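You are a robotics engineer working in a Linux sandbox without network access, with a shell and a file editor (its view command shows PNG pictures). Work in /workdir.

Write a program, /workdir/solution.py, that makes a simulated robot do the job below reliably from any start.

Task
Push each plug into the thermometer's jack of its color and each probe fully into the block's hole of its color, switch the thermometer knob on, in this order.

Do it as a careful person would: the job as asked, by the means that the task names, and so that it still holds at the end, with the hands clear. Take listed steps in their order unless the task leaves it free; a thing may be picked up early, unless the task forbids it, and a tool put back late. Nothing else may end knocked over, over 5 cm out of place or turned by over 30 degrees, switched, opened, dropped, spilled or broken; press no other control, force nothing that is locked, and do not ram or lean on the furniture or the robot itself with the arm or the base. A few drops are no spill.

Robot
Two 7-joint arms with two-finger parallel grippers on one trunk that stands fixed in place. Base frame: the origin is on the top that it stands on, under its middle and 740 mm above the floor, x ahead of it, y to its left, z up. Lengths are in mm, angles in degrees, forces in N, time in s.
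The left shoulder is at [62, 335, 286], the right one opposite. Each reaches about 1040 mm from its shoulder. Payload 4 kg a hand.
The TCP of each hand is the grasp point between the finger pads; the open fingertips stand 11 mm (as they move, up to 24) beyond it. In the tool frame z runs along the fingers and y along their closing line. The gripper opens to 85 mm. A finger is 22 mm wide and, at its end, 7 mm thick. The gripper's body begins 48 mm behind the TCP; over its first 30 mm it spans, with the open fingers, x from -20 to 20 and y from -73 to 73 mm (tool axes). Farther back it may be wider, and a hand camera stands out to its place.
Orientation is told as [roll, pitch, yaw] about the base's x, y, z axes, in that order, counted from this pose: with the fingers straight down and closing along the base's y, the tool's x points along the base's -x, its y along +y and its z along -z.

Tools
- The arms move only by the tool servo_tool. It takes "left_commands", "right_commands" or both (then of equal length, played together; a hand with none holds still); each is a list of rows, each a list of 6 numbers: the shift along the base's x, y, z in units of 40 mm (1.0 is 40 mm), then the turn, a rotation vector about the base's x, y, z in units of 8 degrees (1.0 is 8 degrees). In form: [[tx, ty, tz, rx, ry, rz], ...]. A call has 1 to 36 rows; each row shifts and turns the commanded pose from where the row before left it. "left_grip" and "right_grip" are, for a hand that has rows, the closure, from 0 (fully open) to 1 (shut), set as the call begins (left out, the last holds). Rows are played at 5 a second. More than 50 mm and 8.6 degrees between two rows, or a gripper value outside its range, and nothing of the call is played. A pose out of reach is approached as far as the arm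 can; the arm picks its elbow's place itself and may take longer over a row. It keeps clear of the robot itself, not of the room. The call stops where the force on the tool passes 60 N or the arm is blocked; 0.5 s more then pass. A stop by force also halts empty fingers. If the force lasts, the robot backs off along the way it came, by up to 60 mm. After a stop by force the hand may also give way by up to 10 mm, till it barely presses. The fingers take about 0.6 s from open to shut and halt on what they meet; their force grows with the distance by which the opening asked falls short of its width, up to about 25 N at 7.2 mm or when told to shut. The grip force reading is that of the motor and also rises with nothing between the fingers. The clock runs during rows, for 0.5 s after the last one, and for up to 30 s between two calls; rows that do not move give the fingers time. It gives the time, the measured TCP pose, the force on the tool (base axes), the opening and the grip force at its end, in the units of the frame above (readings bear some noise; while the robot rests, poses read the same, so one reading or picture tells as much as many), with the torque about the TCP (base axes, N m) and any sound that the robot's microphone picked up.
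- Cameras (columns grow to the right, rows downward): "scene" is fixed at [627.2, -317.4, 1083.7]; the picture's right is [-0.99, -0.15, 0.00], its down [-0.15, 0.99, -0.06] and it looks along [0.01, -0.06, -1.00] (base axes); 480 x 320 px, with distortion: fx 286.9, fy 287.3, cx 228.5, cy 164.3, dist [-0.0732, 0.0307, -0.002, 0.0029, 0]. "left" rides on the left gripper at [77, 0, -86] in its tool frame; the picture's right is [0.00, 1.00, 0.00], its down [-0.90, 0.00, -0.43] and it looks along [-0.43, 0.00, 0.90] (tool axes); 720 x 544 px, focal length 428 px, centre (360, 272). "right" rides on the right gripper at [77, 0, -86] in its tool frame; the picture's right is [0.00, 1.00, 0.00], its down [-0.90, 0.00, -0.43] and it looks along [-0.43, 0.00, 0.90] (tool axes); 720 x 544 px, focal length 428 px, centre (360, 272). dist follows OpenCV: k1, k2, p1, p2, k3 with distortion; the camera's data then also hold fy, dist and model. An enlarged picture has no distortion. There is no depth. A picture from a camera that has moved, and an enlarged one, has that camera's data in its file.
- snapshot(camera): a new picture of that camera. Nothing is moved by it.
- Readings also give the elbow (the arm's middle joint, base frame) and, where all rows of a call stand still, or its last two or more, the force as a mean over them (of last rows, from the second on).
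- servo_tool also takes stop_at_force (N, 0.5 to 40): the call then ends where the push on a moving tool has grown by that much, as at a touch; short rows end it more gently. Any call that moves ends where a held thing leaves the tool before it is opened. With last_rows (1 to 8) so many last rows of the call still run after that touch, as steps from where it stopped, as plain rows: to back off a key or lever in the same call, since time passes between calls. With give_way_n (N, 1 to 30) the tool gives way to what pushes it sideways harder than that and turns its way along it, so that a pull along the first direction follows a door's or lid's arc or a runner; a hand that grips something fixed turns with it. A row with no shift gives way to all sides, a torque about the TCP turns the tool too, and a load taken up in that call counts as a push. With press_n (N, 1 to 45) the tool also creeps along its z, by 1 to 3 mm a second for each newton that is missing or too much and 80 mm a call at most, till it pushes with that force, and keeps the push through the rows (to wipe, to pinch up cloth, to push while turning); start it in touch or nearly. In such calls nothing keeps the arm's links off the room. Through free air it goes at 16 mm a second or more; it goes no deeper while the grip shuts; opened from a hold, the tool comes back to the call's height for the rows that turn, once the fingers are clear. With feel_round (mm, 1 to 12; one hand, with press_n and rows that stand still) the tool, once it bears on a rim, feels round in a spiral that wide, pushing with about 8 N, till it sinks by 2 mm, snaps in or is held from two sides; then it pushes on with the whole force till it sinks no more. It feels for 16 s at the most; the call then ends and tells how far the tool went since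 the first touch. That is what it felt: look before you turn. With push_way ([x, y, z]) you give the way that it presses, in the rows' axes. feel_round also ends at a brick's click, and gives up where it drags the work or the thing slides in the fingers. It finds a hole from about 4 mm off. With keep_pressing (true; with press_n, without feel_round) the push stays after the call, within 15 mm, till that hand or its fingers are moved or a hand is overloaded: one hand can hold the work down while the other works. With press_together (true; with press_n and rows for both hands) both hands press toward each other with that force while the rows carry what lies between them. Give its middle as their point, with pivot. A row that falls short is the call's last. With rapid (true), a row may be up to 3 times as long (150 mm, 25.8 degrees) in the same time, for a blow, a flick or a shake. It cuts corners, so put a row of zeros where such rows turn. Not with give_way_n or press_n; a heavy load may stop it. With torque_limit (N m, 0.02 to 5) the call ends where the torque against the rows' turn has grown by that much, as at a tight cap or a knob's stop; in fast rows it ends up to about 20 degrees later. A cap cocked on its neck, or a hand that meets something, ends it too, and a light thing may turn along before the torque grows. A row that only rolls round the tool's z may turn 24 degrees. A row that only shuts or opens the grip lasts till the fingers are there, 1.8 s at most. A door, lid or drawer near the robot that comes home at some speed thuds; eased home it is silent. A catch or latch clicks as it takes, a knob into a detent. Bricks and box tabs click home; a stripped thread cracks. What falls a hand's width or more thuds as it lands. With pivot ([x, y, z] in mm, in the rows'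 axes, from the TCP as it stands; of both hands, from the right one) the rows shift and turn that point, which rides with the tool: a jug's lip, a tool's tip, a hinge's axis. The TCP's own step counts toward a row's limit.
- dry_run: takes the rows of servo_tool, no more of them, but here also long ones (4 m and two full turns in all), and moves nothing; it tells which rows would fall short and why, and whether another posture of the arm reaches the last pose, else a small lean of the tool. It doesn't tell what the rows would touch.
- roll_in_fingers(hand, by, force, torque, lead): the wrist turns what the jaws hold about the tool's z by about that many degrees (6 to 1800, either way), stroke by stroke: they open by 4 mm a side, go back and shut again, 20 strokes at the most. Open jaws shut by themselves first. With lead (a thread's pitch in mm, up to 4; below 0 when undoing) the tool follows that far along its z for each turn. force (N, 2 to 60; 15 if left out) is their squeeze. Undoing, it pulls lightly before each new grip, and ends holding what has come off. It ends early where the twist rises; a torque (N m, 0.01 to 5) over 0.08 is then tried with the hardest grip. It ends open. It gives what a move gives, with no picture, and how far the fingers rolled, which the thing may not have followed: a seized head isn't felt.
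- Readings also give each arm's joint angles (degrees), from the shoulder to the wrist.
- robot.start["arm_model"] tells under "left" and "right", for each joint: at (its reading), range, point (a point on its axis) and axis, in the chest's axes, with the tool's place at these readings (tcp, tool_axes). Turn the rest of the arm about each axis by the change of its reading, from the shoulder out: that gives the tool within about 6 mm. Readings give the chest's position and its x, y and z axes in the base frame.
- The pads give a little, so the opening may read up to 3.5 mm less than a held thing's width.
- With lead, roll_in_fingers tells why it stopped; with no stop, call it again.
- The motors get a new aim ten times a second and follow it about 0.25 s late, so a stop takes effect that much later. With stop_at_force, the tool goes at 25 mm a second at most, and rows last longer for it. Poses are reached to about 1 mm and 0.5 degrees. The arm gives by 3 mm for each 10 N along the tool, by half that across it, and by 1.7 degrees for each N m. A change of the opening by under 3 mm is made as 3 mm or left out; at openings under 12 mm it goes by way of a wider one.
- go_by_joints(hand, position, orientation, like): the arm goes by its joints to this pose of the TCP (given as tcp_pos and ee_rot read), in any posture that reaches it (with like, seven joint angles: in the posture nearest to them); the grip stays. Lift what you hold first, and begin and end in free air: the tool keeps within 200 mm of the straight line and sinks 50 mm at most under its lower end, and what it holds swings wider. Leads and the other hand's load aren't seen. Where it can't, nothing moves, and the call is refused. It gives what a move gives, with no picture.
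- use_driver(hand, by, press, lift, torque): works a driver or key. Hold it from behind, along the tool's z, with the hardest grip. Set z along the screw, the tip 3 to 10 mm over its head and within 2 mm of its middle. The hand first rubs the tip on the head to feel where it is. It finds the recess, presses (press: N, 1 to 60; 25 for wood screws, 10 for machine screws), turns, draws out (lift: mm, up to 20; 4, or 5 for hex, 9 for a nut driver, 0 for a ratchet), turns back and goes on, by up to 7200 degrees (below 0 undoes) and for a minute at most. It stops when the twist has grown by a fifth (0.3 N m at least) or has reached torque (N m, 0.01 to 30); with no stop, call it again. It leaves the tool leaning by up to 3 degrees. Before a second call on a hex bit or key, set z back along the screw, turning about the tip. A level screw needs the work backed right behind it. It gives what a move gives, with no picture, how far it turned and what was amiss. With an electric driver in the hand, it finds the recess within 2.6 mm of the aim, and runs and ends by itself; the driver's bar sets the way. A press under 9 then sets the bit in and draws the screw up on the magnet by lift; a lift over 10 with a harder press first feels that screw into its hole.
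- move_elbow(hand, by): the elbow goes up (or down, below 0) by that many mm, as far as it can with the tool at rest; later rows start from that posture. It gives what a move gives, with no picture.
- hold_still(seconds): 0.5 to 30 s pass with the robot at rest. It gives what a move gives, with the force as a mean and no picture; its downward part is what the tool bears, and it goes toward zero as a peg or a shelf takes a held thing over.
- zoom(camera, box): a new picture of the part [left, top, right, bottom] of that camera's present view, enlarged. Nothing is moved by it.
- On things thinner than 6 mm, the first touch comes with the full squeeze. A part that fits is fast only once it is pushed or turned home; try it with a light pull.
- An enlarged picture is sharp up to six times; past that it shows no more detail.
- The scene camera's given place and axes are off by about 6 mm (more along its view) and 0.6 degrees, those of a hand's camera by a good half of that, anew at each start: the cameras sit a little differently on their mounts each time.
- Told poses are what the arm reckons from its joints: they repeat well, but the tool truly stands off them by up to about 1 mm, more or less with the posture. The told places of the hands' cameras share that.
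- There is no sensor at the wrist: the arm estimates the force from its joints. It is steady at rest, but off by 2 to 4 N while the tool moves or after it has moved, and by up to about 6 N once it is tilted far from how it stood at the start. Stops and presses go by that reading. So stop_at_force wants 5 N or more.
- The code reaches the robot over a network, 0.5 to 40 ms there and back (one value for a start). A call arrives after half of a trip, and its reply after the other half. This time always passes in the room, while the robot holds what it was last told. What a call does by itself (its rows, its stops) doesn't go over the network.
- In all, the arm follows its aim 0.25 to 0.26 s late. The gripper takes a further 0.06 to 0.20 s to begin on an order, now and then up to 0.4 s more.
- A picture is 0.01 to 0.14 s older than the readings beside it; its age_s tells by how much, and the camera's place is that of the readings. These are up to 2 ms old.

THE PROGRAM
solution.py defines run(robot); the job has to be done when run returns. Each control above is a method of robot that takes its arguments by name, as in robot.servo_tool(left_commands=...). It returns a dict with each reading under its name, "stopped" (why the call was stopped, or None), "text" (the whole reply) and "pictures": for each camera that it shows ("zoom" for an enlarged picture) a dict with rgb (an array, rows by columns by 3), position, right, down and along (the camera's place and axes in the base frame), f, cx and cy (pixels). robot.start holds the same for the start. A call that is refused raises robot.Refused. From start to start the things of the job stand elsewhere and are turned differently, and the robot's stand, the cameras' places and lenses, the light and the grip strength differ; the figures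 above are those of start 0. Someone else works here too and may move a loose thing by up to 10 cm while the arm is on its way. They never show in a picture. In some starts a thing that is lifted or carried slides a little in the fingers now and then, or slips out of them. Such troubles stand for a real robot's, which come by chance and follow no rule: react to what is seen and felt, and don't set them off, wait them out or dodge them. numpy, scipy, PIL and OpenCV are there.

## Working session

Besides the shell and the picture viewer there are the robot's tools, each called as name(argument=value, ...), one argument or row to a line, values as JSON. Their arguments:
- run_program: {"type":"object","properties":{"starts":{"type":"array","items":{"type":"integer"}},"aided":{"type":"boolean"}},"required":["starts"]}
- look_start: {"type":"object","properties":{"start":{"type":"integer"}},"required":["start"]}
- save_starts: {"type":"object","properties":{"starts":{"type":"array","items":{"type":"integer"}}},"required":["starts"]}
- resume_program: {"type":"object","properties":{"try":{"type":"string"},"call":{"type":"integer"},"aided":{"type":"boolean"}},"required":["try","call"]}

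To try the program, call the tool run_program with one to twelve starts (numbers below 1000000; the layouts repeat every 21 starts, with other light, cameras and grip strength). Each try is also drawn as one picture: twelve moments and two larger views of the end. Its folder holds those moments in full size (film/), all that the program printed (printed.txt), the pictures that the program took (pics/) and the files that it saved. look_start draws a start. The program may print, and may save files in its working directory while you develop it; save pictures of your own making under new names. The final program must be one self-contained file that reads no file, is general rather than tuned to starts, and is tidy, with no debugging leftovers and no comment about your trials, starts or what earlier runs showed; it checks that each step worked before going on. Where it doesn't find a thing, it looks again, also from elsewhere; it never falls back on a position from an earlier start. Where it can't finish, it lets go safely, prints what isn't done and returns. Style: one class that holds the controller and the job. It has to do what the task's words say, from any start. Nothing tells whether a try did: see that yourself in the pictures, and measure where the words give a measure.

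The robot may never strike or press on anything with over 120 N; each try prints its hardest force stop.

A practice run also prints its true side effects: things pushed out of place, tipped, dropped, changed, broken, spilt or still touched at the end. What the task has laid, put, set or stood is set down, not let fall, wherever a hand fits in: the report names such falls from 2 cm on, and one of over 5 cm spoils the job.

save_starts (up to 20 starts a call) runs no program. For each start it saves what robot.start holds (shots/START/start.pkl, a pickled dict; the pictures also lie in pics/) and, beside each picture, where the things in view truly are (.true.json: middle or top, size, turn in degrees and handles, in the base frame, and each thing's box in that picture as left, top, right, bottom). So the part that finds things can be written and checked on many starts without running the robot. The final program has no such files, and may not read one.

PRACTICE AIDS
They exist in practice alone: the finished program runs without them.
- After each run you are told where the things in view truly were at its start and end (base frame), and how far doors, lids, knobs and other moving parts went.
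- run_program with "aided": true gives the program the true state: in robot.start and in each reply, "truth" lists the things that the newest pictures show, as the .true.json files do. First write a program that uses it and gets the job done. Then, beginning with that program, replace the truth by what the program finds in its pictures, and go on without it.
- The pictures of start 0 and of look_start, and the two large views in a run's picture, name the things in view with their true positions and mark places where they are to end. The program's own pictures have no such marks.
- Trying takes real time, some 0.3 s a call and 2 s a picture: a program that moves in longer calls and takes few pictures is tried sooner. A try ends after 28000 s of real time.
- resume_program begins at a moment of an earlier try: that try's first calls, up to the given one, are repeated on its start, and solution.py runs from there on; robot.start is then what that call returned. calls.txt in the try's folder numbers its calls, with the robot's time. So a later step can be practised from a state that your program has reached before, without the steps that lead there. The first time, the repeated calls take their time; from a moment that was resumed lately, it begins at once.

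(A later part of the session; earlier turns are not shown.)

View /workdir/tmp/a.png

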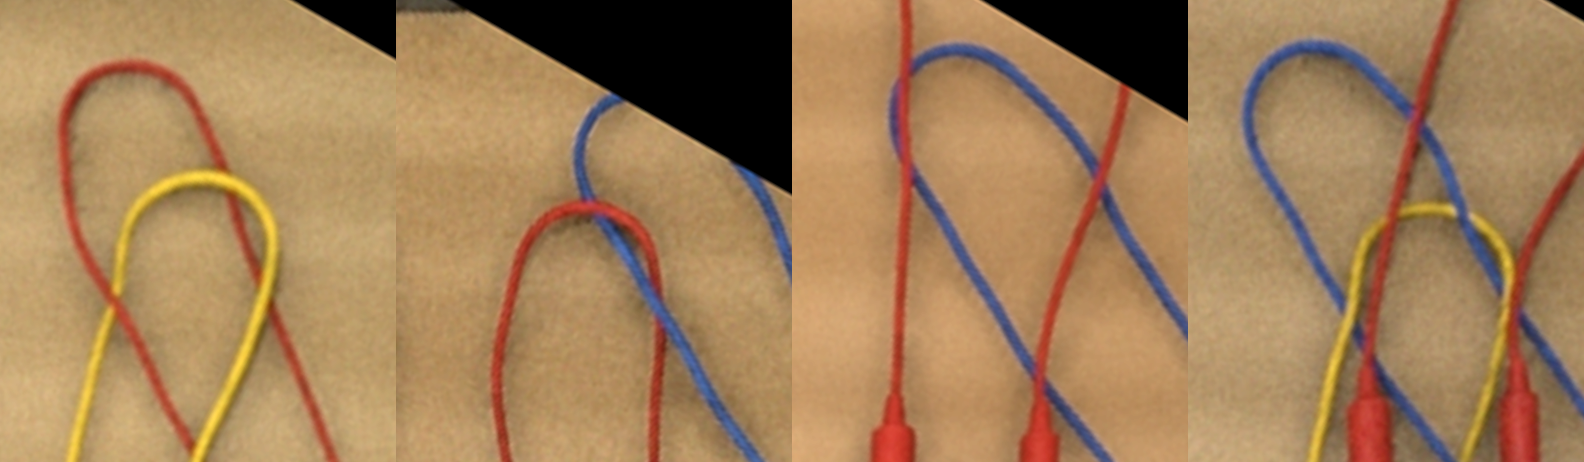

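```bash
cd /workdir; export PYTHONPATH=$PYTHONPATH:tmp; python3 tmp/ev2.py 037_start75 037_start69 037_start82 037_start72 037_start71 | sed -E 's/ pt=[^ ]*//g; s/ out=-?[01](\.5)?\b//g' | awk 'length>62 || /start/' | cut -c1-400
```

```text
037_start75 
121 yellow plug 141 lay(554,69,45) 154 seat snap out=-2 felt=-0.0 
190 red plug 194 turn(purple,-80) 205 turn(purple,-80) 227 lay(594,69,-15) 245 seat feel snap felt=-0.3 
477 purple probe 495 seat arch1 513 !! touch_top its tip does not meet the socket 515 lay(970,126,178) 
518 purple probe 534 seat arch1 552 !! touch_top its tip does not meet the socket 554 lay(989,142,158) 
604 yellow probe 608 turn(green,80) 619 turn(green,80) 640 seat arch-1 out=2.5 out=3 felt=3.0 out=2 out=2.5 snap felt=2.9 out=3 725 draw_out out=16.5 out=15 752 draw_out out=33.5 out=34 779 draw_out pop 791 seat arch1 805 brush out=None out=9 snap felt=2.3 felt=0.2 
882 red probe 885 turn(green,80) 896 turn(green,80) 918 seat arch-1 out=3 snap felt=3.1 out=2.5 felt=3.1 out=2 1005 draw_out out=22.5 out=20 1031 draw_out pop out=43 out=42.5 1057 draw_out 1064 seat arch-1 1076 brush snap felt=0.6 
1117 purple probe 1124 turn(red,80) 1152 seat arch1 1170 !! touch_top its tip does not meet the socket 1172 lay(956,47,156) 
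1175 purple probe 1195 seat arch1 1213 !! touch_top its tip does not meet the socket 1215 lay(974,39,156) 
1218 purple probe 1239 seat arch1 1277 < enter False 1277 draw_out arch1 1299 !! touch_top its tip does not meet the socket 1301 lay(975,39,156) 
1304 purple probe 1334 examine 1349 !! install it lies otherwise than it seemed
037_start69 
132 yellow plug 151 lay(772,59,15) 164 seat snap out=2.5 felt=0.6 
191 red plug 196 turn(purple,-80) 207 turn(purple,-80) 231 lay(773,59,0) 249 seat snap felt=0.5 
300 yellow probe park 316 !! pick the fingers did not close on it alone 
316 yellow probe park 332 !! pick the fingers did not close on it alone 
400 blue probe park 420 lay(805,50,159) 423 check_row out=2.5 out=2 
477 purple probe 498 lay(846,50,159) 514 seat arch-1 snap felt=0.7 
550 blue probe 553 turn(purple,80) 579 seat arch1 snap felt=Non felt=Non 630 draw_out out=23 650 draw_out pop out=42.5 671 draw_out 679 seat arch1 693 brush 721 < enter False 721 draw_out arch1 738 brush 766 < enter False 766 draw_out arch1 779 brush 804 < enter False 804 draw_out arch1 817 brush 845 < enter False 845 draw_out 846 !! seat it does not go into its socket 848 lay(804,50,159) 
1009 yellow probe 1027 !! pick the fingers did not close on it alone 
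1043 yellow probe 1062 lay(479,104,-0) 1077 seat arch1 snap felt=0.5 1126 check_row out=-2 out=2 1129 check_row out=2.5 1132 switch
037_start82 
64 green plug 73 examine 77 tow 93 lay(552,81,150) 109 lay(552,81,135) 125 seat snap felt=Non felt=Non 173 draw_out pop 179 seat snap felt=-0.3 
208 yellow plug 226 lay(693,51,0) 239 seat snap out=2 felt=-0.2 
269 red plug 273 turn(purple,-80) 284 turn(purple,-80) 308 lay(692,51,0) 326 seat snap felt=-0.3 
405 blue plug 424 lay(850,51,105) 437 seat 447 brush snap felt=-0.4 
502 green probe 515 seat arch-1 snap felt=Non felt=Non 565 draw_out out=22.5 585 draw_out pop out=43 605 draw_out 612 seat arch-1 626 brush snap felt=-0.0 
707 blue probe 710 turn(purple,80) 734 seat arch1 snap felt=Non felt=Non 786 draw_out out=21.5 806 draw_out pop out=42 826 draw_out 834 seat arch1 846 brush snap felt=Non felt=Non 896 draw_out out=21.5 916 draw_out pop out=42.5 937 draw_out 947 lay(510,70,4) 964 seat arch-1 976 brush snap felt=-0.0 
1077 red probe 1080 turn(yellow,80) 1105 seat arch1 snap felt=Non felt=Non 1177 draw_out out=22.5 out=21 1203 draw_out pop out=43 out=42.5 1229 draw_out 1237 seat arch1 1249 brush snap felt=0.2 1289 check_row 1292 check_row out=None 
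1295 green plug out=None out=None felt=Non felt=0.6 1338 switch
037_start72 
21 purple plug 34 seat feel snap out=2 felt=Non out=2 felt=Non out=2 80 draw_out pop 87 seat snap felt=Non felt=Non 137 draw_out pop 145 lay(743,62,150) 161 seat 171 brush snap felt=0.3 
403 blue plug 423 lay(681,52,-0) 439 seat snap felt=Non felt=0.2 
562 purple probe 578 seat arch-1 snap felt=Non felt=Non 626 draw_out out=20.5 647 draw_out pop out=44 669 draw_out 676 seat arch-1 688 brush snap felt=Non felt=Non 740 draw_out out=21.5 760 draw_out pop out=42.5 780 draw_out 790 lay(947,158,163) 810 seat arch-1 822 brush snap felt=-0.0 
905 yellow probe 908 turn(green,80) 935 seat arch-1 snap felt=-0.0 
978 red probe 982 turn(yellow,80) 1006 seat arch1 snap felt=0.2 1054 check_row out=-2 1058 check_row out=None 
1061 red plug felt=Non out=6.5 felt=Non 1114 draw_out pop 1121 seat 1133 brush feel snap out=None felt=0.2 1170 switch
037_start71 
301 blue plug 311 examine 315 tow 326 lay(765,62,0) 349 lay(685,52,0) 366 seat snap out=-2 felt=-0.3 
469 purple probe 487 seat arch-1 snap felt=Non felt=Non 548 draw_out out=24 568 draw_out pop out=42 590 draw_out 598 seat arch-1 610 brush snap felt=-0.3 
716 yellow probe 723 turn(green,80) 748 seat arch1 snap felt=-0.1 
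788 red probe 805 seat arch-1 snap felt=-0.1 844 check_row 851 check_row out=-2 855 switch
```

```bash
cd /workdir; wc -l src/*.py; cat src/e_job.py
```

```text
    21 src/a2_init.py
    50 src/a_head.py
    58 src/b_geom.py
   423 src/c_see.py
   348 src/d_move.py
   793 src/e_job.py
     9 src/x_one.py
     5 src/x_order.py
    69 src/z_dev.py
  1776 total
    # ------------------------------------------------------------------ gripping

    def grip(self, part, lean, twist, slide, roll=0):
        """A grip from above, with the pads' lowest corner just clear of what the part lies on.

        The hand leans toward the cord, is twisted about the vertical and rolled about the part.
        It grips at `slide` from the middle of the body, which may be out on the pin or the cord.
        """
        size = self.PARTS[part.kind]
        side = self.unit(UP - part.axis * part.axis[2])
        along = self.turn(side, twist) @ part.axis
        axes = self.leaning(along, self.turn(along, roll) @ side, lean)
        width, play = (3.2, 19) if slide > size.half else (4.0, 11) if slide < -size.half else (2 * size.radius, 11)
        square = 180 * round(twist / 180)
        skew = np.radians(abs(twist - square))
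        opening = width / np.cos(skew) + 20 * np.tan(skew) + (7 if roll else play)
        cos, sin = np.cos(np.radians(lean)), np.sin(np.radians(lean))
        x = np.clip(lean / 6, -6, 6) if abs(lean) < 50 else np.sign(lean) * 7.5
        depth = size.radius - 0.7 - (opening / 2 + 6) * np.tan(np.radians(abs(roll)))
        spot, point = part.centre + slide * part.axis, np.array([x, 0, 24 + (11 * abs(sin) - x * sin - depth) / cos])
        return Record(lean=lean, twist=twist, square=square, slide=slide, roll=roll, point=point, width=width,
                      opening=opening, spot=spot, pose=(spot - axes @ point, axes))

    def in_tool(self, part, pose):
        return Record(colour=part.colour, kind=part.kind, centre=(part.centre - pose[0]) @ pose[1],
                      axis=part.axis @ pose[1])

    def in_room(self, part, pose):
        return Record(colour=part.colour, kind=part.kind, centre=pose[0] + pose[1] @ part.centre,
                      axis=pose[1] @ part.axis)

    def grip_risk(self, part, grip, views, spare=3):
        """What the fingers would meet besides the part: other parts, and cords in the views."""
        fingers, body = self.hand_balls(grip.opening)
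        above = grip.pose[0] + 55 * UP, grip.pose[1]
        if self.posture(grip.pose, 2 * spare) is None or self.posture(above, 2 * spare) is None:
            return None
        grip.room = min(self.clearance(grip.pose, body) - 1,
                        self.clearance((grip.pose[0] + spare * UP, grip.pose[1]), fingers, False) + 2)
        if grip.room < spare:
            return None
        closing = grip.pose[1][:, 1]
        ground = (grip.spot - 3 * UP + np.linspace(-1, 1, 25)[:, None, None] * closing * (grip.opening / 2 + 8)
                  + np.linspace(-9, 9, 9)[None, :, None] * np.cross(closing, UP))
        risk = self.strain(grip.pose) + sum(25 for miss in self.missed if np.linalg.norm(grip.spot - miss) < 5)
        risk += sum(10 * max(0, 4 - self.rod_distance(ground.reshape(-1, 3), other).min())
                    for name, other in self.loose.items() if name != (part.colour, part.kind))
        for view in views:
            beside = self.outside(view.origin, self.unit(ground - view.origin).reshape(-1, 3), part) > 2
            risk += 250 / len(views) * sum(np.mean(self.sample(view, mask, ground).ravel() * (beside | (name != part.colour)))
                                           for name, mask in view.masks.items())
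        return risk

    def swings_free(self, part, grip):
        """Whether a part keeps off the racks as the closing fingers of a twisted grip turn it."""
        size = self.PARTS[part.kind]
        line = part.centre + np.outer(np.linspace(-size.half - size.pin, size.half + 14, 12), part.axis)
        balls = np.c_[line - grip.spot, np.full(12, 5.0)]
        gaps = [self.clearance((grip.spot, self.turn(UP, share * (grip.twist - grip.square))), balls, False)
                for share in (0, 0.5, 1)]
        return min(gaps) > min(gaps[0], 0) - 4

    def choose_grip(self, part, view, final):
        """The best grip for seating a part (`final`) or for merely moving it; None if none."""
        if final:
            slides = (6, 3) if part.kind == "plug" else (7, 0, 12, -7)
            options = [(abs(lean - 33) * 0.8 + abs(twist) * 0.7 + abs(slide - slides[0]) * 0.6, lean, twist, slide)
                       for lean, twist, slide in product((33, 28, 38, 23), (0, -10, 10, -20, 20), slides)]
        else:
            slides = (0, 6, -6) if part.kind == "plug" else (0, -9, 9, -35, -48, -62)
            options = [(abs(lean) * 0.15 + abs(twist) * 0.6 + abs(slide) * 0.4 + abs(roll) * 2 + flip / 20,
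                        lean, twist + flip, slide, roll)
                       for lean, twist, slide, flip, roll in product(
                           (0, -20, 20, -35, 35, -45, -55, 50), (0, -15, 15, -28, 28, -40, 40, -50, 50),
                           slides, (0, 180), (0, -12, 12))
                       if not roll or abs(twist) < 20 and slide > -10]
            options += [(40 + abs(lean) * 0.15 + beyond / 2, lean, flip, self.PARTS[part.kind].half + beyond)
                        for lean, flip, beyond in product((0, -20, 20, -35, 35), (0, 180), (24, 32, 40))]
        best = None
        for cost, *option in sorted(options):
            if best and cost >= best.cost:
                break
            grip = self.grip(part, *option)
            risk = self.grip_risk(part, grip, [view])
            if risk is not None and (best is None or cost + risk < best.cost) and self.swings_free(part, grip):
                best, grip.cost = grip, cost + risk
        return best

    def examine(self, part, view):
        """Fits a part that is raised or partly hidden, with two more looks. None if it is not there."""
        views = [view] + [self.look_at(part.centre, 250, 22, swing) for swing in (-50, 50)]
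        flipped = Record(**{**vars(part), "axis": -part.axis})
        found = min((self.fit_anyhow(views, guess) for guess in (part, flipped)), key=lambda fit: fit.misfit)
        return found if found.missing < 0.3 else None

    def inspect(self, name):
        """A close look at a loose part where it was last seen; it is sought if it has gone."""
        for _ in range(2):
            if name not in self.loose:
                self.sweep([name])
            if name in self.loose:
                view = self.look_at(self.loose[name].centre, 250, 8)
                self.update_racks(view)
                if name in self.note_parts(view, self.COLOURS):
                    return self.loose[name], view
                del self.loose[name]
        self.sweep([name], 3)
        doubtful = [(part.misfit, index, part) for index, view in enumerate(self.overview)
                    for part in self.find_parts(view, name[0], 1.5) if part.kind == name[1]]
        for _, index, guess in sorted(doubtful, key=lambda entry: entry[0])[:3]:
            part = self.examine(guess, self.overview[index])
            if part:
                self.loose[name] = part
                return part, self.look_at(part.centre, 250, 8)
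        raise self.Setback("it is not to be seen")

    def hover(self, part, view, grip):
        """Goes over a part and checks its place from there. Returns the part as it then appears."""
        self.open_to(max(grip.opening, 45))
        self.travel((grip.pose[0] + 55 * UP, grip.pose[1]), self.safe_height())
        found = self.fit_anyhow([view, self.look()], part)
        if found.missing > 0.45:
            raise self.Setback("it no longer lies where it was seen")
        return found

    def pick(self, part, grip):
        """Grips a part from just above it and lifts it."""
        self.open_to(grip.opening)
        self.settle((grip.pose[0] + 16 * UP, grip.pose[1]), grip.point)
        if self.lower(19, 8):
            self.shift(0.7 * UP)
        self.play([], rest=4, right_grip=1.0)
        if not grip.width - 2 < self.opening < grip.width + 1.2:
            self.missed.append(grip.spot)
            self.open_to(grip.opening)
            self.shift(-55 * self.axes[:, 2])
            raise self.Setback("the fingers did not close on it alone")
        straight = self.grip(part, grip.lean, grip.square, grip.slide, grip.roll)
        self.held = self.in_tool(part, (straight.pose[0] + self.tcp - grip.pose[0], straight.pose[1]))
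        self.held.centre[1], self.held_width = 0.0, grip.width
        self.sources[part.colour, part.kind], self.upward = part, self.axes[2]
        self.loose.pop((part.colour, part.kind), None)
        self.shift(45 * UP, 12)
        self.check_hold()

    def take(self, name, for_seating):
        """Finds a part and picks it up. Returns whether the grip serves for seating it,
        or None where it cannot be gripped."""
        part, view = self.inspect(name)
        for chance in range(3):
            final = for_seating and self.choose_grip(part, view, True)
            grip = final or self.choose_grip(part, view, False)
            if grip is None:
                part = not chance and self.examine(part, view)
                if part:
                    continue
                return None
            seen, part = part, self.hover(part, view, grip)
            grip = self.grip(part, grip.lean, grip.twist, grip.slide, grip.roll)
            if np.linalg.norm(part.centre - seen.centre) < 6 and self.grip_risk(part, grip, [], 0) is not None:
                self.pick(part, grip)
                return bool(final)
        raise self.Setback("it lies otherwise than it seemed")

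    def laying(self, part):
        """The grip in which the hand lays what it holds as `part`, leaning as it did to take it."""
        side = self.unit(np.cross(self.held.axis, self.upward))
        axes = (np.stack([part.axis, np.cross(part.axis, UP), UP], 1)
                @ np.stack([self.held.axis, side, np.cross(side, self.held.axis)]))
        return Record(pose=(part.centre - axes @ self.held.centre, axes), opening=self.held_width + 14,
                      spot=part.centre + (20 * UP - self.held.centre) @ self.held.axis * part.axis)

    def lying(self, point, axis):
        """The held part as it would lie on the table at a point."""
        return Record(colour=self.held.colour, kind=self.held.kind, axis=axis,
                      centre=point * (1, 1, 0) + self.PARTS[self.held.kind].radius * UP)

    def spots_in_front(self, source):
        """Places before the thermometer for an end of a loose lead, each with its cost."""
        cord = source.centre + 60 * source.axis
        trail = self.bearing(cord - self.table_point(0, 60))
        for along, inward, yaw in product(range(-200, 181, 20), range(50, 111, 10), range(-15, 196, 15)):
            part = self.lying(self.table_point(along, inward), self.heading(self.table.yaw + yaw))
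            yield (0.5 * abs(self.wrap(self.table.yaw + yaw - trail)) + 0.12 * np.linalg.norm(part.centre - cord)
                   + max(0, 50 - np.linalg.norm(part.centre - source.centre))), part

    def spots_around(self, others):
        """Places for a plugged lead's probe from which its cord runs straight to its plug, clear of
        the other leads and rather toward the thermometer's nearer end; each with its cost."""
        meter = self.racks["plug"]
        jack = self.socket(meter, self.held.colour)
        side = 1 if meter.order.index(self.held.colour) > 2 else -1
        for direction, distance, skew in product(range(-195, 16, 5), range(250, 129, -20), (0, -25, 25, -50, 50)):
            way = self.heading(meter.yaw + direction)
            part = self.lying(jack * (1, 1, 0) + distance * way, self.turn(UP, skew) @ -way)
            if self.span[0] < (part.centre - self.table.front) @ self.table.along < self.span[1]:
                cord = part.centre - np.outer(np.arange(0, distance - 50, 8), way)
                yield (0.2 * abs(220 - distance) + 0.5 * abs(skew) + 60 * max(0, 0.3 - side * way @ self.table.along)
                       + 150 * max(0, 0.35 + way @ self.table.inward)
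                       + 10 * sum(max(0, 18 - self.rod_distance(cord, other, 130).min()) for other in others)), part

    def raise_cord(self, axes):
        """Holds a probe high over its plug, so that its cord comes off whatever it lies on."""
        jack = self.socket(self.racks["plug"], self.held.colour) + 40 * UP
        toward = self.unit((self.shoulder - jack) * (1, 1, 0))
        for slant, turned in product(np.radians((12, 25, 40)), (axes, self.axes)):
            end = jack + self.SLACK_REACH * (np.cos(slant) * UP + np.sin(slant) * toward)
            pose = end - turned @ (self.held.centre + 30 * self.held.axis), turned
            if self.posture(pose, 10) is not None and self.route(pose, self.CARRY_HEIGHT["probe"]):
                return self.travel(pose, self.CARRY_HEIGHT["probe"])

    def lay_down(self):
        """Lays the held part on a free spot of the table, where it can be gripped for seating."""
        colour, kind = self.held.colour, self.held.kind
        size, height, source = self.PARTS[kind], self.CARRY_HEIGHT[kind], self.sources[colour, kind]
        plugged, others, spots = (colour, "plug") in self.seated, list(self.loose.values()), [(400, 0, source)]
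        if plugged and len(self.seated) < len(self.COLOURS):
            # Where its plug was taken from, the next plug will be laid.
            others.append(self.sources[colour, "plug"])
        for cost, part in self.spots_around(others) if plugged else self.spots_in_front(source):
            line = part.centre + np.outer(np.linspace(-size.half - size.pin, size.half + 35, 12), part.axis)
            inward = (line - self.table.front) @ self.table.inward
            edge = min(inward.min() + size.pin / 3, inward[int(size.pin / 14):].min())
            if edge > 25 and not any(self.within(rack, line, 22).any() for rack in self.racks.values()):
                crowd = sum(max(0, 35 - self.rod_distance(line, other).min()) for other in others)
                spots.append((cost + 2 * crowd + 1.5 * max(0, 55 - edge), len(spots), part))
        best = None
        for cost, _, part in sorted(spots):
            if best and cost >= best[0]:
                break
            laying = self.laying(part)
            risks = [self.grip_risk(part, laying, self.overview)]
            if risks[0] is None:
                continue
            for angle in (-20, 0, 20):
                turned = Record(**{**vars(part), "axis": self.turn(UP, angle) @ part.axis})
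                grip = self.grip(turned, 28, 0, 6)
                risk = self.grip_risk(turned, grip, self.overview)
                risks.append(500 if risk is None else risk + 6 * max(0, 12 - grip.room))
            cost, above = cost + np.mean(risks), (laying.pose[0] + 30 * UP, laying.pose[1])
            if (best is None or cost < best[0]) and self.route(above, height):
< truncated lines 253-494 >
...   for lean, swing in product((10, 14, 18, 26), (10, 0, 20, -10, 30)):
                back = self.heading(self.racks[kind].yaw - 90 + swing)
                axes = self.leaning(UP, back, lean)
                if self.posture((end + 5 * UP - axes @ self.CORNER, axes), 10) is not None:
                    break
            self.open_to(2 * size.radius + 13)
            self.travel((end + 40 * back + 22 * UP - axes @ self.CORNER, axes), self.tcp[2])
            view = self.look()
            measured, out = kind in self.update_racks(view), self.standing_out(view, colour, kind)
            if again or measured and out is not None:
                return axes, back, max(out or 0, 2)
            if self.find_hole(self.look_down_on(name), colour, self.socket(self.racks[kind], colour), 3) is not None:
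                self.seated.remove(name)
                raise self.Setback("it did not stay in its socket")

    def push_on_end(self, name, forces):
        """Presses on a part's rear end with the fingertips on either side of its cord, and returns
        how far it stood out under the last of the forces. Unlike a grip, this leaves it free to
        line up with its socket.
        """
        size, (axes, back, seen) = self.PARTS[name[1]], self.face(name)
        end = self.socket(self.racks[name[1]], name[0]) + size.felt * UP
        tcp = end + (seen + 6) * UP - 5 * back - axes @ self.CORNER
        self.move((tcp + 35 * back, axes), right_grip=1 - (1.3 * size.radius + 1.4) / 85)
        self.settle((tcp, axes), self.CORNER)
        for force in forces:
            out = None
            if self.lower((self.tcp + self.axes @ self.CORNER - end)[2] + 4, 2):
                self.press(force, rest=12)
                out = (self.tcp + self.axes @ self.CORNER - end)[2] + 0.06 * (self.load() - 5)
                self.ease_off()
            if out is None or out < -2.5 or self.opening > 2 * size.radius - 0.7:
                self.open_to(2 * size.radius + 5)
                self.shift(5 * UP)
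                out = None
                break
            self.shift(5 * UP)
        self.shift(-45 * self.axes[:, 2] + 10 * UP)
        self.open_to(2 * size.radius + 13)
        return out

    def comes_home(self, name):
        """Pushes a seated part, harder the second time. True once it is fully in."""
        self.home.discard(name)
        for forces in ((9,) if self.snapped else (20, 9), (30, 9)):
            out = self.push_on_end(name, forces)
            if out is not None and out < 1.4:
                self.home.add(name)
                return True
        return False

    def grip_standing(self, name):
        """Grips a seated part from the other side than it was seated, so that its cord will fall
        differently the next time."""
        colour, kind = name
        size, part = self.PARTS[kind], Record(colour=colour, kind=kind, centre=np.zeros(3), axis=self.heading(0.0))
        grip = self.grip(part, 33, 0, 3)
        held = self.in_tool(part, grip.pose)
        for slant in (-self.slants[name], 0, 25, -25):
            out = self.face(name)[2]
            hole = self.socket(self.racks[kind], colour)
            tcp, axes = self.upright(hole + (out - size.pin) * UP, self.approach_side(hole, slant, held), held)
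            self.travel((tcp + 10 * UP - 45 * axes[:, 2], axes), self.tcp[2])
            self.settle((tcp, axes), held.centre)
            self.unloaded, self.held_width, self.upward = self.force, grip.width, grip.pose[1][2]
            self.play([], rest=4, right_grip=1.0)
            if abs(self.opening - grip.width) < 1.6:
                self.held = held
                return
            self.let_stand()
        raise self.Setback("it cannot be gripped in its socket")

    def take_out(self, name):
        """Draws a seated part out of its socket."""
        for _ in range(6):
            self.grip_standing(name)
            if self.draw_out():
                return
            self.let_stand()
        raise self.Setback("it does not come out of its socket")

    # ------------------------------------------------------------------ cords in the way

    def reach_down(self, pose):
        """Brings the hand straight down to a pose and grips there. False if it meets something."""
        self.open_to(30)
        self.travel((pose[0] + 60 * UP, pose[1]), self.safe_height())
        self.settle((pose[0] + 22 * UP, pose[1]), self.PADS)
        if self.lower(22, 22):
            return False
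        self.play([], rest=4, right_grip=1.0)
        return True

    def turn_part(self, name, turn):
        """Turns a seated part about its axis, which swings its cord round. The hand stands as
        upright as its reach allows."""
        rack = self.racks[name[1]]
        spot = self.socket(rack, name[0]) + (self.PARTS[name[1]].height - 10) * UP
        for lean, middle in product((90, 80, 70, 60), (0, -25, -50)):
            turned = [self.leaning(UP, self.heading(rack.yaw - 90 + middle + angle), lean)
                      for angle in np.linspace(-turn / 2, turn / 2, 16)]
            poses = [(spot - axes @ self.PADS, axes) for axes in turned]
            if all(self.posture((tcp + height * UP, axes), 4) is not None for tcp, axes in poses for height in (0, 60)):
                if self.reach_down(poses[0]):
                    self.play(poses)
                    self.open_to(30)
                return self.shift(-70 * self.axes[:, 2])

    def look_down_on(self, name):
        """A view of a socket from above, in which its rack could be measured."""
        colour, kind = name
        self.open_to(85)
        for distance, tilt, swing in ((240, 0, 0), (300, 10, -40), (300, 10, 40), (420, 10, 0)):
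            view = self.look_at(self.socket(self.racks[kind], colour), distance, tilt, swing)
            if kind in self.update_racks(view):
                return view
        raise self.Setback("its socket is not to be seen")

    def clear_socket(self, name):
        """Turns aside the seated parts whose cords arch over a socket."""
        colour, kind = name
        order = self.racks[kind].order
        for _ in range(2 if any(kind in part for part in self.seated) else 0):
            other = self.cord_near(self.look_down_on(name), colour, self.socket(self.racks[kind], colour), 12)
            if (other, kind) not in self.seated:
                return
            self.turn_part((other, kind), -80 if kind == "plug" or order.index(other) < order.index(colour) else 80)

    # ------------------------------------------------------------------ the leads

    def fetch(self, name):
        """Takes a part in the grip for seating, after laying it in a better place where needed."""
        self.open_to(85)
        self.sweep([name])
        for _ in range(4):
            final = self.take(name, True)
            if final:
                return
            if final is None:
                self.tow(name)
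            else:
                self.lay_down()
        raise self.Setback("it does not come to lie well")

    def install(self, name):
        """Seats one part. If it stays proud it is standing on a cord, and is seated afresh."""
        self.snapped = False
        if name not in self.seated:
            with suppress(self.Setback):
                self.clear_socket(name)
            self.fetch(name)
            self.seat()
        while not self.comes_home(name):
            if self.pulls[name] == 5:
                raise self.Setback("it does not go fully in")
            self.pulls[name] += 1
            self.take_out(name)
            if self.pulls[name] % 2 == 0:
                self.lay_down()
                self.fetch(name)
            self.seat()

    def park(self, name):
        """Lays a plugged lead's probe in front, which takes its cord out from between the racks."""
        self.open_to(85)
        self.sweep([name], 2)
        if self.take(name, False) is not None:
            self.lay_down()

    def recover(self):
        """After a setback, lays down what the hand still holds."""
        if self.held and (self.held.colour, self.held.kind) in self.seated:
            self.ease_off()
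            self.let_stand()
        elif self.held and self.opening > 0.6 * self.held_width:
            try:
                self.lay_down()
            except self.troubles:
                self.lower(self.tcp[2], 5)
                self.open_to(45)
                self.shift(-30 * self.axes[:, 2] + 45 * UP)
        self.held = None

    def attempt(self, step, *subject):
        """Runs a step, a second time after a setback. True if it worked."""
        for _ in range(2):
            try:
                step(*subject)
                return True
            except self.troubles as trouble:
                print(f"Setback in {step.__name__.replace('_', ' ')}", *np.ravel(subject), "-", trouble)
                self.recover()
        return False

    def install_all(self, kind, colours):
        """Brings the parts of a kind home in turn. One that fails waits till the others are done."""
        names = [(colour, kind) for colour in colours]
        for name in names * 3:
            if name not in self.home:
                self.attempt(self.install, name)
        if not self.home.issuperset(names):
            raise self.Setback(f"not every {kind} could be seated")

    def check_row(self, kind):
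        """Looks along a rack, and sees once more to each part that does not seem to be home."""
        with suppress(*self.troubles):
            self.open_to(85)
            view = self.look_at(self.racks[kind].centre + 20 * UP, 230, 40)
            self.update_racks(view)
            for colour in self.COLOURS:
                out = self.standing_out(view, colour, kind)
                if out is None or out > 3:
                    self.home.discard((colour, kind))
        self.install_all(kind, self.COLOURS)

    def lead_order(self):
        """The colours, side by side and from the thermometer outward, so that no cord is drawn
        over a plug that still lies on the table."""
        meter = self.racks["plug"]
        self.sweep([(colour, "plug") for colour in meter.order])
        known = [(thing.centre - self.table.front) @ self.table.along for thing in [*self.loose.values(), meter]]
        self.span = min(*known, known[-1] - 200) - 30, max(*known, known[-1] + 200) + 30
        along = {colour: (part.centre - meter.centre) @ self.table.along
                 for kind in ("probe", "plug") for (colour, other), part in self.loose.items() if other == kind}
        self.from_right = {colour for colour in meter.order if along.get(colour, np.inf) > 0}
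        return sorted(meter.order, key=lambda colour: (colour in self.from_right, abs(along.get(colour, np.inf))))

    # ------------------------------------------------------------------ the knob

    def find_knob(self):
        """The knob's top, and how far it is turned from ON, by the white mark on its bar."""
        meter = self.racks["plug"]
        view = self.look_at(self.on_rack(meter, *self.KNOB_PLACE), 230, 10)
        self.update_racks(view)
        meter = self.racks["plug"]
        top = self.on_rack(meter, *self.KNOB_PLACE) + (self.KNOB_TOP - meter.top) * UP
        centres = self.plane_grid(top, 3, 0.5).reshape(-1, 1, 3)
        best = (0.0,)
        for angle in range(-30, 121):
            along, across = self.heading(meter.yaw + angle), self.heading(meter.yaw + angle + 90)
            line = centres + np.outer(np.arange(3, 12.5), along)
            mark, left, right = (self.sample(view, view.shade, line + side * across) for side in (0, 3, -3))
            contrast = np.minimum(mark - np.maximum(left, right), 1.5).mean(1)
            best = max(best, (contrast.max(), angle, *centres[contrast.argmax(), 0]))
        if best[0] < 0.3:
            raise self.Setback("the knob's mark is not to be seen")
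        return top, best[1]

    def switch_on(self):
        """Turns the knob by its bar till its mark points at ON."""
        for _ in range(4):
            self.open_to(85)
            top, angle = self.find_knob()
            if abs(angle) < 10:
                return
            for flip in (0, 180):
                poses = [(top + 17 * UP, self.leaning(self.heading(self.racks["plug"].yaw + flip + now), UP, 0))
                         for now in (angle, -4)]
                if all(self.posture(pose, 10) is not None for pose in poses):
                    break
            if self.reach_down(poses[0]):
                self.play(self.between((self.tcp, self.axes), poses[1], np.zeros(3), 20, 4), torque_limit=0.5)
                self.open_to(30)
            self.shift(70 * UP)
        raise self.Setback("the knob does not turn to ON")

    # ------------------------------------------------------------------ the job

    def work(self):
        """Does the job's three steps, each only once the one before it is done."""
        if not self.attempt(self.survey):
            raise self.Setback("the work could not be surveyed")
        order = self.lead_order()
        # Cords come off in the reverse order of their laying, or they end up linked. Those from the
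        # left lie lowest between the racks, and have to come out before any other spans that gap;
        # so those from the right are parked in front, the inner ones before the outermost is drawn
        # across them.
        parked = []
        for group in (order[:-1], order[-1:]):
            self.install_all("plug", group)
            for colour in reversed(group):
                if colour in self.from_right:
                    self.attempt(self.park, (colour, "probe"))
                    parked.append(colour)
        self.check_row("plug")
        self.install_all("probe", [colour for colour in order[::-1] if colour not in parked] + parked[::-1])
        self.check_row("probe")
        # The cords have pulled on the plugs since, so those are checked once more.
        self.check_row("plug")
        self.switched_on = self.attempt(self.switch_on)

    def run(self):
        """Puts the left arm out of the way, works, withdraws and tells what is not done."""
        with suppress(self.robot.Refused):
            self.robot.go_by_joints(hand="left", position=[150, 20, 420], orientation=[0, 0, -30],
                                    like=[70, 0, 0, 100, 0, 80, 120])
        try:
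            self.work()
        except self.troubles as trouble:
            print(f"Giving up: {trouble}.")
            self.recover()
        if self.racks:
            self.go_home()
        undone = [f"the {colour} {kind} is not fully in" for kind, colour in product(self.PARTS, self.COLOURS)
                  if (colour, kind) not in self.home]
        undone += [] if self.switched_on else ["the knob is not on"]
        print(f"Not done: {'; '.join(undone)}." if undone else "All plugs and probes are in, and the knob is on.")


def run(robot):
    ThermometerJob(robot).run()
```

```bash
cd /workdir; sed -n 250,497p src/e_job.py
```

```text
    def let_go(self, part):
        """Lowers the held part on to the table, to lie as `part`, and draws the hand away."""
        height = self.in_room(self.held, (self.tcp, self.axes)).centre[2] - part.centre[2]
        self.lower(height + 6, height - 8)
        self.loose[part.colour, part.kind], self.held = part, None
        self.open_to(self.held_width + 14)
        self.shift(-30 * self.axes[:, 2] + 45 * UP)

    def tow(self, name):
        """Draws a lead whose one end is out of reach toward the robot by its other end."""
        other = name[0], "plug" if name[1] == "probe" else "probe"
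        if other in self.seated or self.take(other, False) is None:
            raise self.Setback("there is no way to grip it")
        self.lay_down()
        self.loose.pop(name, None)

    # ------------------------------------------------------------------ seating

    def tip(self, part):
        size = self.PARTS[part.kind]
        return part.centre - (size.half + size.pin) * part.axis

    def tip_height(self, hole):
        return (self.tcp + self.axes @ self.tip(self.held))[2] - hole[2]

    def upright(self, point, back, held=None):
        """The pose that stands the held part upright, tip at a point, with the hand toward `back`."""
        held = held or self.held
        side = self.unit(np.cross((0, 1, 0), held.axis))
        axes = np.stack([UP, back, np.cross(UP, back)], 1) @ np.stack([held.axis, side, np.cross(held.axis, side)])
        return point - axes @ self.tip(held), axes

    def approach_side(self, hole, slant, held=None):
        """The level direction, as near to `slant` from the front as may be, from which the hand
        comes to a socket."""
        held, options = held or self.held, []
        size = self.PARTS[held.kind]
        balls = np.vstack(self.hand_balls(2 * size.radius + 12))
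        for swing in range(-40, 61, 5):
            back = self.heading(self.racks[held.kind].yaw - 90 + swing)
            poses = [self.upright(hole + offset, back, held) for offset in (-size.pin * UP, 30 * UP, 60 * UP + 60 * back)]
            gap = self.clearance((poses[0][0] + 2 * UP, poses[0][1]), balls)
            if gap > -3 and all(self.posture(pose, 10) is not None for pose in poses):
                options.append((abs(swing - slant) + 12 * max(0, 3 - gap), swing, back))
        if not options:
            raise self.Setback("the hand cannot come to its socket")
        return min(options)[2]

    def touch_top(self, hole, back, sides):
        """Feels for the rack's top beside a hole, and corrects the held part's place by it.

        What a picture leaves open is the distance, so the part is shifted along the line of sight.
        """
        heights = []
        for side in sides:
            self.move(self.upright(hole + 11 * UP + 6.5 * side * np.cross(UP, back), back), about=self.tip(self.held))
            if not self.lower(26, 5, self.FEELING_STEP[self.held.kind]):
                raise self.Setback("its tip does not meet the socket")
            heights.append(self.tip_height(hole) + 0.15 * self.load())
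            self.shift(5 * UP)
        sight = self.unit(self.tip(self.held) - self.CAMERA)
        self.held.centre = self.held.centre - sight * min(heights) / (self.axes @ sight)[2]

    def brush(self, hole, back, radius):
        """Pushes cords away from a hole with the held part's tip, in a spiral just over the top."""
        tcp, axes = self.upright(hole + 0.8 * UP, back)
        self.settle((tcp, axes), self.tip(self.held))
        turns = np.linspace(0, 3, 46)
        spiral = np.minimum(turns / 2, 1)[:, None] * radius * self.heading(self.bearing(back) + 360 * turns)
        self.play([(tcp + offset, axes) for offset in spiral])
        self.shift(15 * UP)

    def approach(self, slant):
        """Brings the held part upright before its socket, and measures the rack from there."""
        colour, kind = self.held.colour, self.held.kind
        for farther in (0, 50):
            hole = self.socket(self.racks[kind], colour)
            back = self.approach_side(hole, slant)
            poses = [self.upright(hole + (55 + farther / 2) * UP + distance * back, back)
                     for distance in range((90 if kind == "plug" else 145) + farther, 40, -15)]
            self.travel(next((pose for pose in poses if self.posture(pose, 10) is not None), poses[-1]),
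                        self.CARRY_HEIGHT[kind])
            view = self.look()
            if kind in self.update_racks(view):
                break
        return view

    def aim(self, brushing):
        """Brings the held part's tip over its socket. Returns the socket, the hand's side and a view.

        A cord falls away from the hand. A probe's would fall across its own hole, unless the hand
        comes at a slant that turns its arch outward. Other cords are brushed off if `brushing`,
        a radius, says so or one shows there.
        """
        name = colour, kind = self.held.colour, self.held.kind
        slant = -35 if kind == "plug" and colour in self.from_right else 0
        first = self.approach(slant)
        if kind == "probe":
            slant = -40 * self.arch_side(first)
            first = self.approach(slant)
        hole, brushed, self.slants[name] = self.socket(self.racks[kind], colour), 0, slant
        for chance in range(5, -1, -1):
            back = self.approach_side(hole, slant)
            offset = 7 * np.cross(UP, back) + 5 * back if kind == "probe" else -4 * back
            self.travel(self.upright(hole + 24 * UP + offset, back), self.tcp[2])
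            second = self.look()
            seen = self.find_hole(second, colour, hole, 7 if kind == "plug" else 3)
            hole = hole if seen is None else seen
            before, part = self.tip(self.held), self.fit_held(first, second, hole)
            if part.misfit > 250:
                raise self.Setback("it does not sit well in the fingers")
            self.held = self.in_tool(part, second.tool)
            if chance and np.linalg.norm(np.cross(self.tip(self.held) - before, self.held.axis)) > 5:
                continue
            if not brushing and brushed < 2 and self.cord_near(second, colour, hole, 8.5):
                brushing = 12 if kind == "plug" else 14 + 8 * brushed
            self.touch_top(hole, back, (1, -1) if brushing else (-1,))
            if not (brushing and chance):
                break
            self.brush(hole, back, brushing)
            brushing, brushed = 0, brushed + 1
        return hole, back, second

    def sight_point(self, hole, back, view):
        """Checks a held probe's point against its hole, close up, and corrects its tilt in the pads."""
        self.settle(self.upright(hole + 3.5 * UP - 5.8 * np.cross(UP, back), back), self.tip(self.held))
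        view = self.look_closely(view, self.tip(self.held))
        part = self.in_room(self.held, view.tool)
        step, seen = self.find_point(view, part), self.find_hole(view, part.colour, hole, 2.4)
        if step is not None:
            part.axis = self.unit(part.centre - self.tip(part) - step - (0 if seen is None else hole - seen))
            self.held = self.in_tool(part, view.tool)

    def enter(self, hole, back, view):
        """Lowers the held part's tip into the hole. True if it went in."""
        kind = self.held.kind
        inside = -3.5 if kind == "plug" else -6.5
        for _ in range(3):
            if kind == "probe":
                self.sight_point(hole, back, view)
            self.settle(self.upright(hole + 4 * UP, back), self.tip(self.held))
            height = self.tip_height(hole)
            if not self.lower(height + 9, height - 3, self.FEELING_STEP[kind]) or self.tip_height(hole) < inside:
                return True
            if kind == "plug":
                rim = self.tcp[2]
                self.press(9, rest=3, feel_round=4)
                self.check_hold()
                return self.tip_height(hole) < inside and rim - self.tcp[2] > 2.5
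            self.shift((3.5 - self.tip_height(hole)) * UP)
        return False

    def press_home(self, hole, force=16):
        """Presses the held part down, yielding to side forces, and rocks it while it sticks."""
        pin, share = self.PARTS[self.held.kind].pin, 1.0 if self.held.kind == "plug" else 0.5
        if self.tip_height(hole) > 12 - pin:
            self.shift(-(self.tip_height(hole) + pin - 6) * UP, 4, stop_at_force=12)
        ahead = self.unit(self.axes[:, 2] * (1, 1, 0))
        tilts = [share * (pitch * np.cross(UP, ahead) + roll * ahead) for pitch, roll in self.ROCKING]
        rocked = np.zeros(3)
        for _ in range(16):
            spin = Rotation.from_rotvec(tilts[0] - rocked, degrees=True).as_matrix()
            give = np.clip((self.force - self.unloaded) * (0.4, 0.4, 0), -1.5, 1.5)
            pose, rocked, height = (hole + spin @ (self.tcp - hole) + give, spin @ self.axes), tilts[0], self.tcp[2]
            self.press(force, self.between((self.tcp, self.axes), pose, np.zeros(3), 2, 1.5), 5)
            self.check_hold()
            if self.load() < 0.7 * force or self.snapped and height - self.tcp[2] > 2:
                continue
            if self.snapped or len(tilts) == 1 or self.tip_height(hole) < -pin - 4:
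                break
            tilts.pop(0)
        self.ease_off()

    def let_stand(self):
        """Lets go of the part in its socket, and draws the hand back."""
        self.held = None
        self.open_to(self.held_width + 13)
        self.shift(10 * UP)
        self.shift(-45 * self.axes[:, 2])

    def draw_out(self):
        """Lifts the held part off its socket. False if it is still in it and needs a fresh grip.

        A socket holds harder than its rack weighs, but a part slides in it while it is twisted
        to and fro. It also creeps in the pads, by up to a third of the way.
        """
        colour, kind = self.held.colour, self.held.kind
        hole, axes = self.socket(self.racks[kind], colour), self.axes
        tip, way = self.tcp + axes @ self.tip(self.held), -1.35 * (self.PARTS[kind].loose + self.tip_height(hole))
        toward_front = np.copysign(1, self.wrap(self.racks[kind].yaw + 90 - self.bearing(axes[:, 2])))
        twists = [self.turn(UP, toward_front * angle) @ axes for angle in (5, 10, 15, 20, 15, 10, 5, 0) * 4]
        for rise in np.arange(0, min(way, 26), 2.4):
            self.play([(tip + height * UP - turned @ self.tip(self.held), turned)
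                       for height, turned in zip(np.linspace(rise, rise + 2.4, 32), twists)])
            self.check_hold()
        while way < 26 and self.tip_height(hole) < 25:
            low = self.tcp[2]
            self.shift((8 if self.tip_height(hole) < 0 else 28 - self.tip_height(hole)) * UP, 4)
            self.check_hold()
            if self.tip_height(hole) < 0 and self.load() < -4.5 or self.tcp[2] < low + 1:
                self.press(4, rest=15)
                return False
        if way < 26:
            self.seated.discard((colour, kind))
        return way < 26

    def seat(self):
        """Stands the held part over its socket, presses it in and lets go of it."""
        name = colour, kind = self.held.colour, self.held.kind
        for chance in range(self.pulls[name], self.pulls[name] + 4):
            hole, back, view = self.aim(((0, 0, 12, 12) if kind == "plug" else (0, 16, 22, 28))[min(chance, 3)])
            self.snapped = False
            if self.enter(hole, back, view):
                self.seated.add(name)
                self.press_home(hole)
                out = 0 if self.snapped else self.standing_out(self.look(), colour, kind)
                if out is not None and out < min(self.PARTS[kind].pin - 4, 40):
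                    return self.let_stand()
            if not self.draw_out():
                self.seated.add(name)
                return self.let_stand()
        raise self.Setback("it does not go into its socket")

    def face(self, name):
        """Sets the hand before a seated part, ready to push on its end.

        Returns the hand's axes, its side, and how far the part is seen to stand out.
        """
        colour, kind = name
        size = self.PARTS[kind]
        for again in (False, True):
            end = self.socket(self.racks[kind], colour) + size.felt * UP
            for lean, swing in product((10, 14, 18, 26), (10, 0, 20, -10, 30)):
                back = self.heading(self.racks[kind].yaw - 90 + swing)
                axes = self.leaning(UP, back, lean)
                if self.posture((end + 5 * UP - axes @ self.CORNER, axes), 10) is not None:
                    break
            self.open_to(2 * size.radius + 13)
            self.travel((end + 40 * back + 22 * UP - axes @ self.CORNER, axes), self.tcp[2])
            view = self.look()
            measured, out = kind in self.update_racks(view), self.standing_out(view, colour, kind)
            if again or measured and out is not None:
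                return axes, back, max(out or 0, 2)
            if self.find_hole(self.look_down_on(name), colour, self.socket(self.racks[kind], colour), 3) is not None:
                self.seated.remove(name)
                raise self.Setback("it did not stay in its socket")
```

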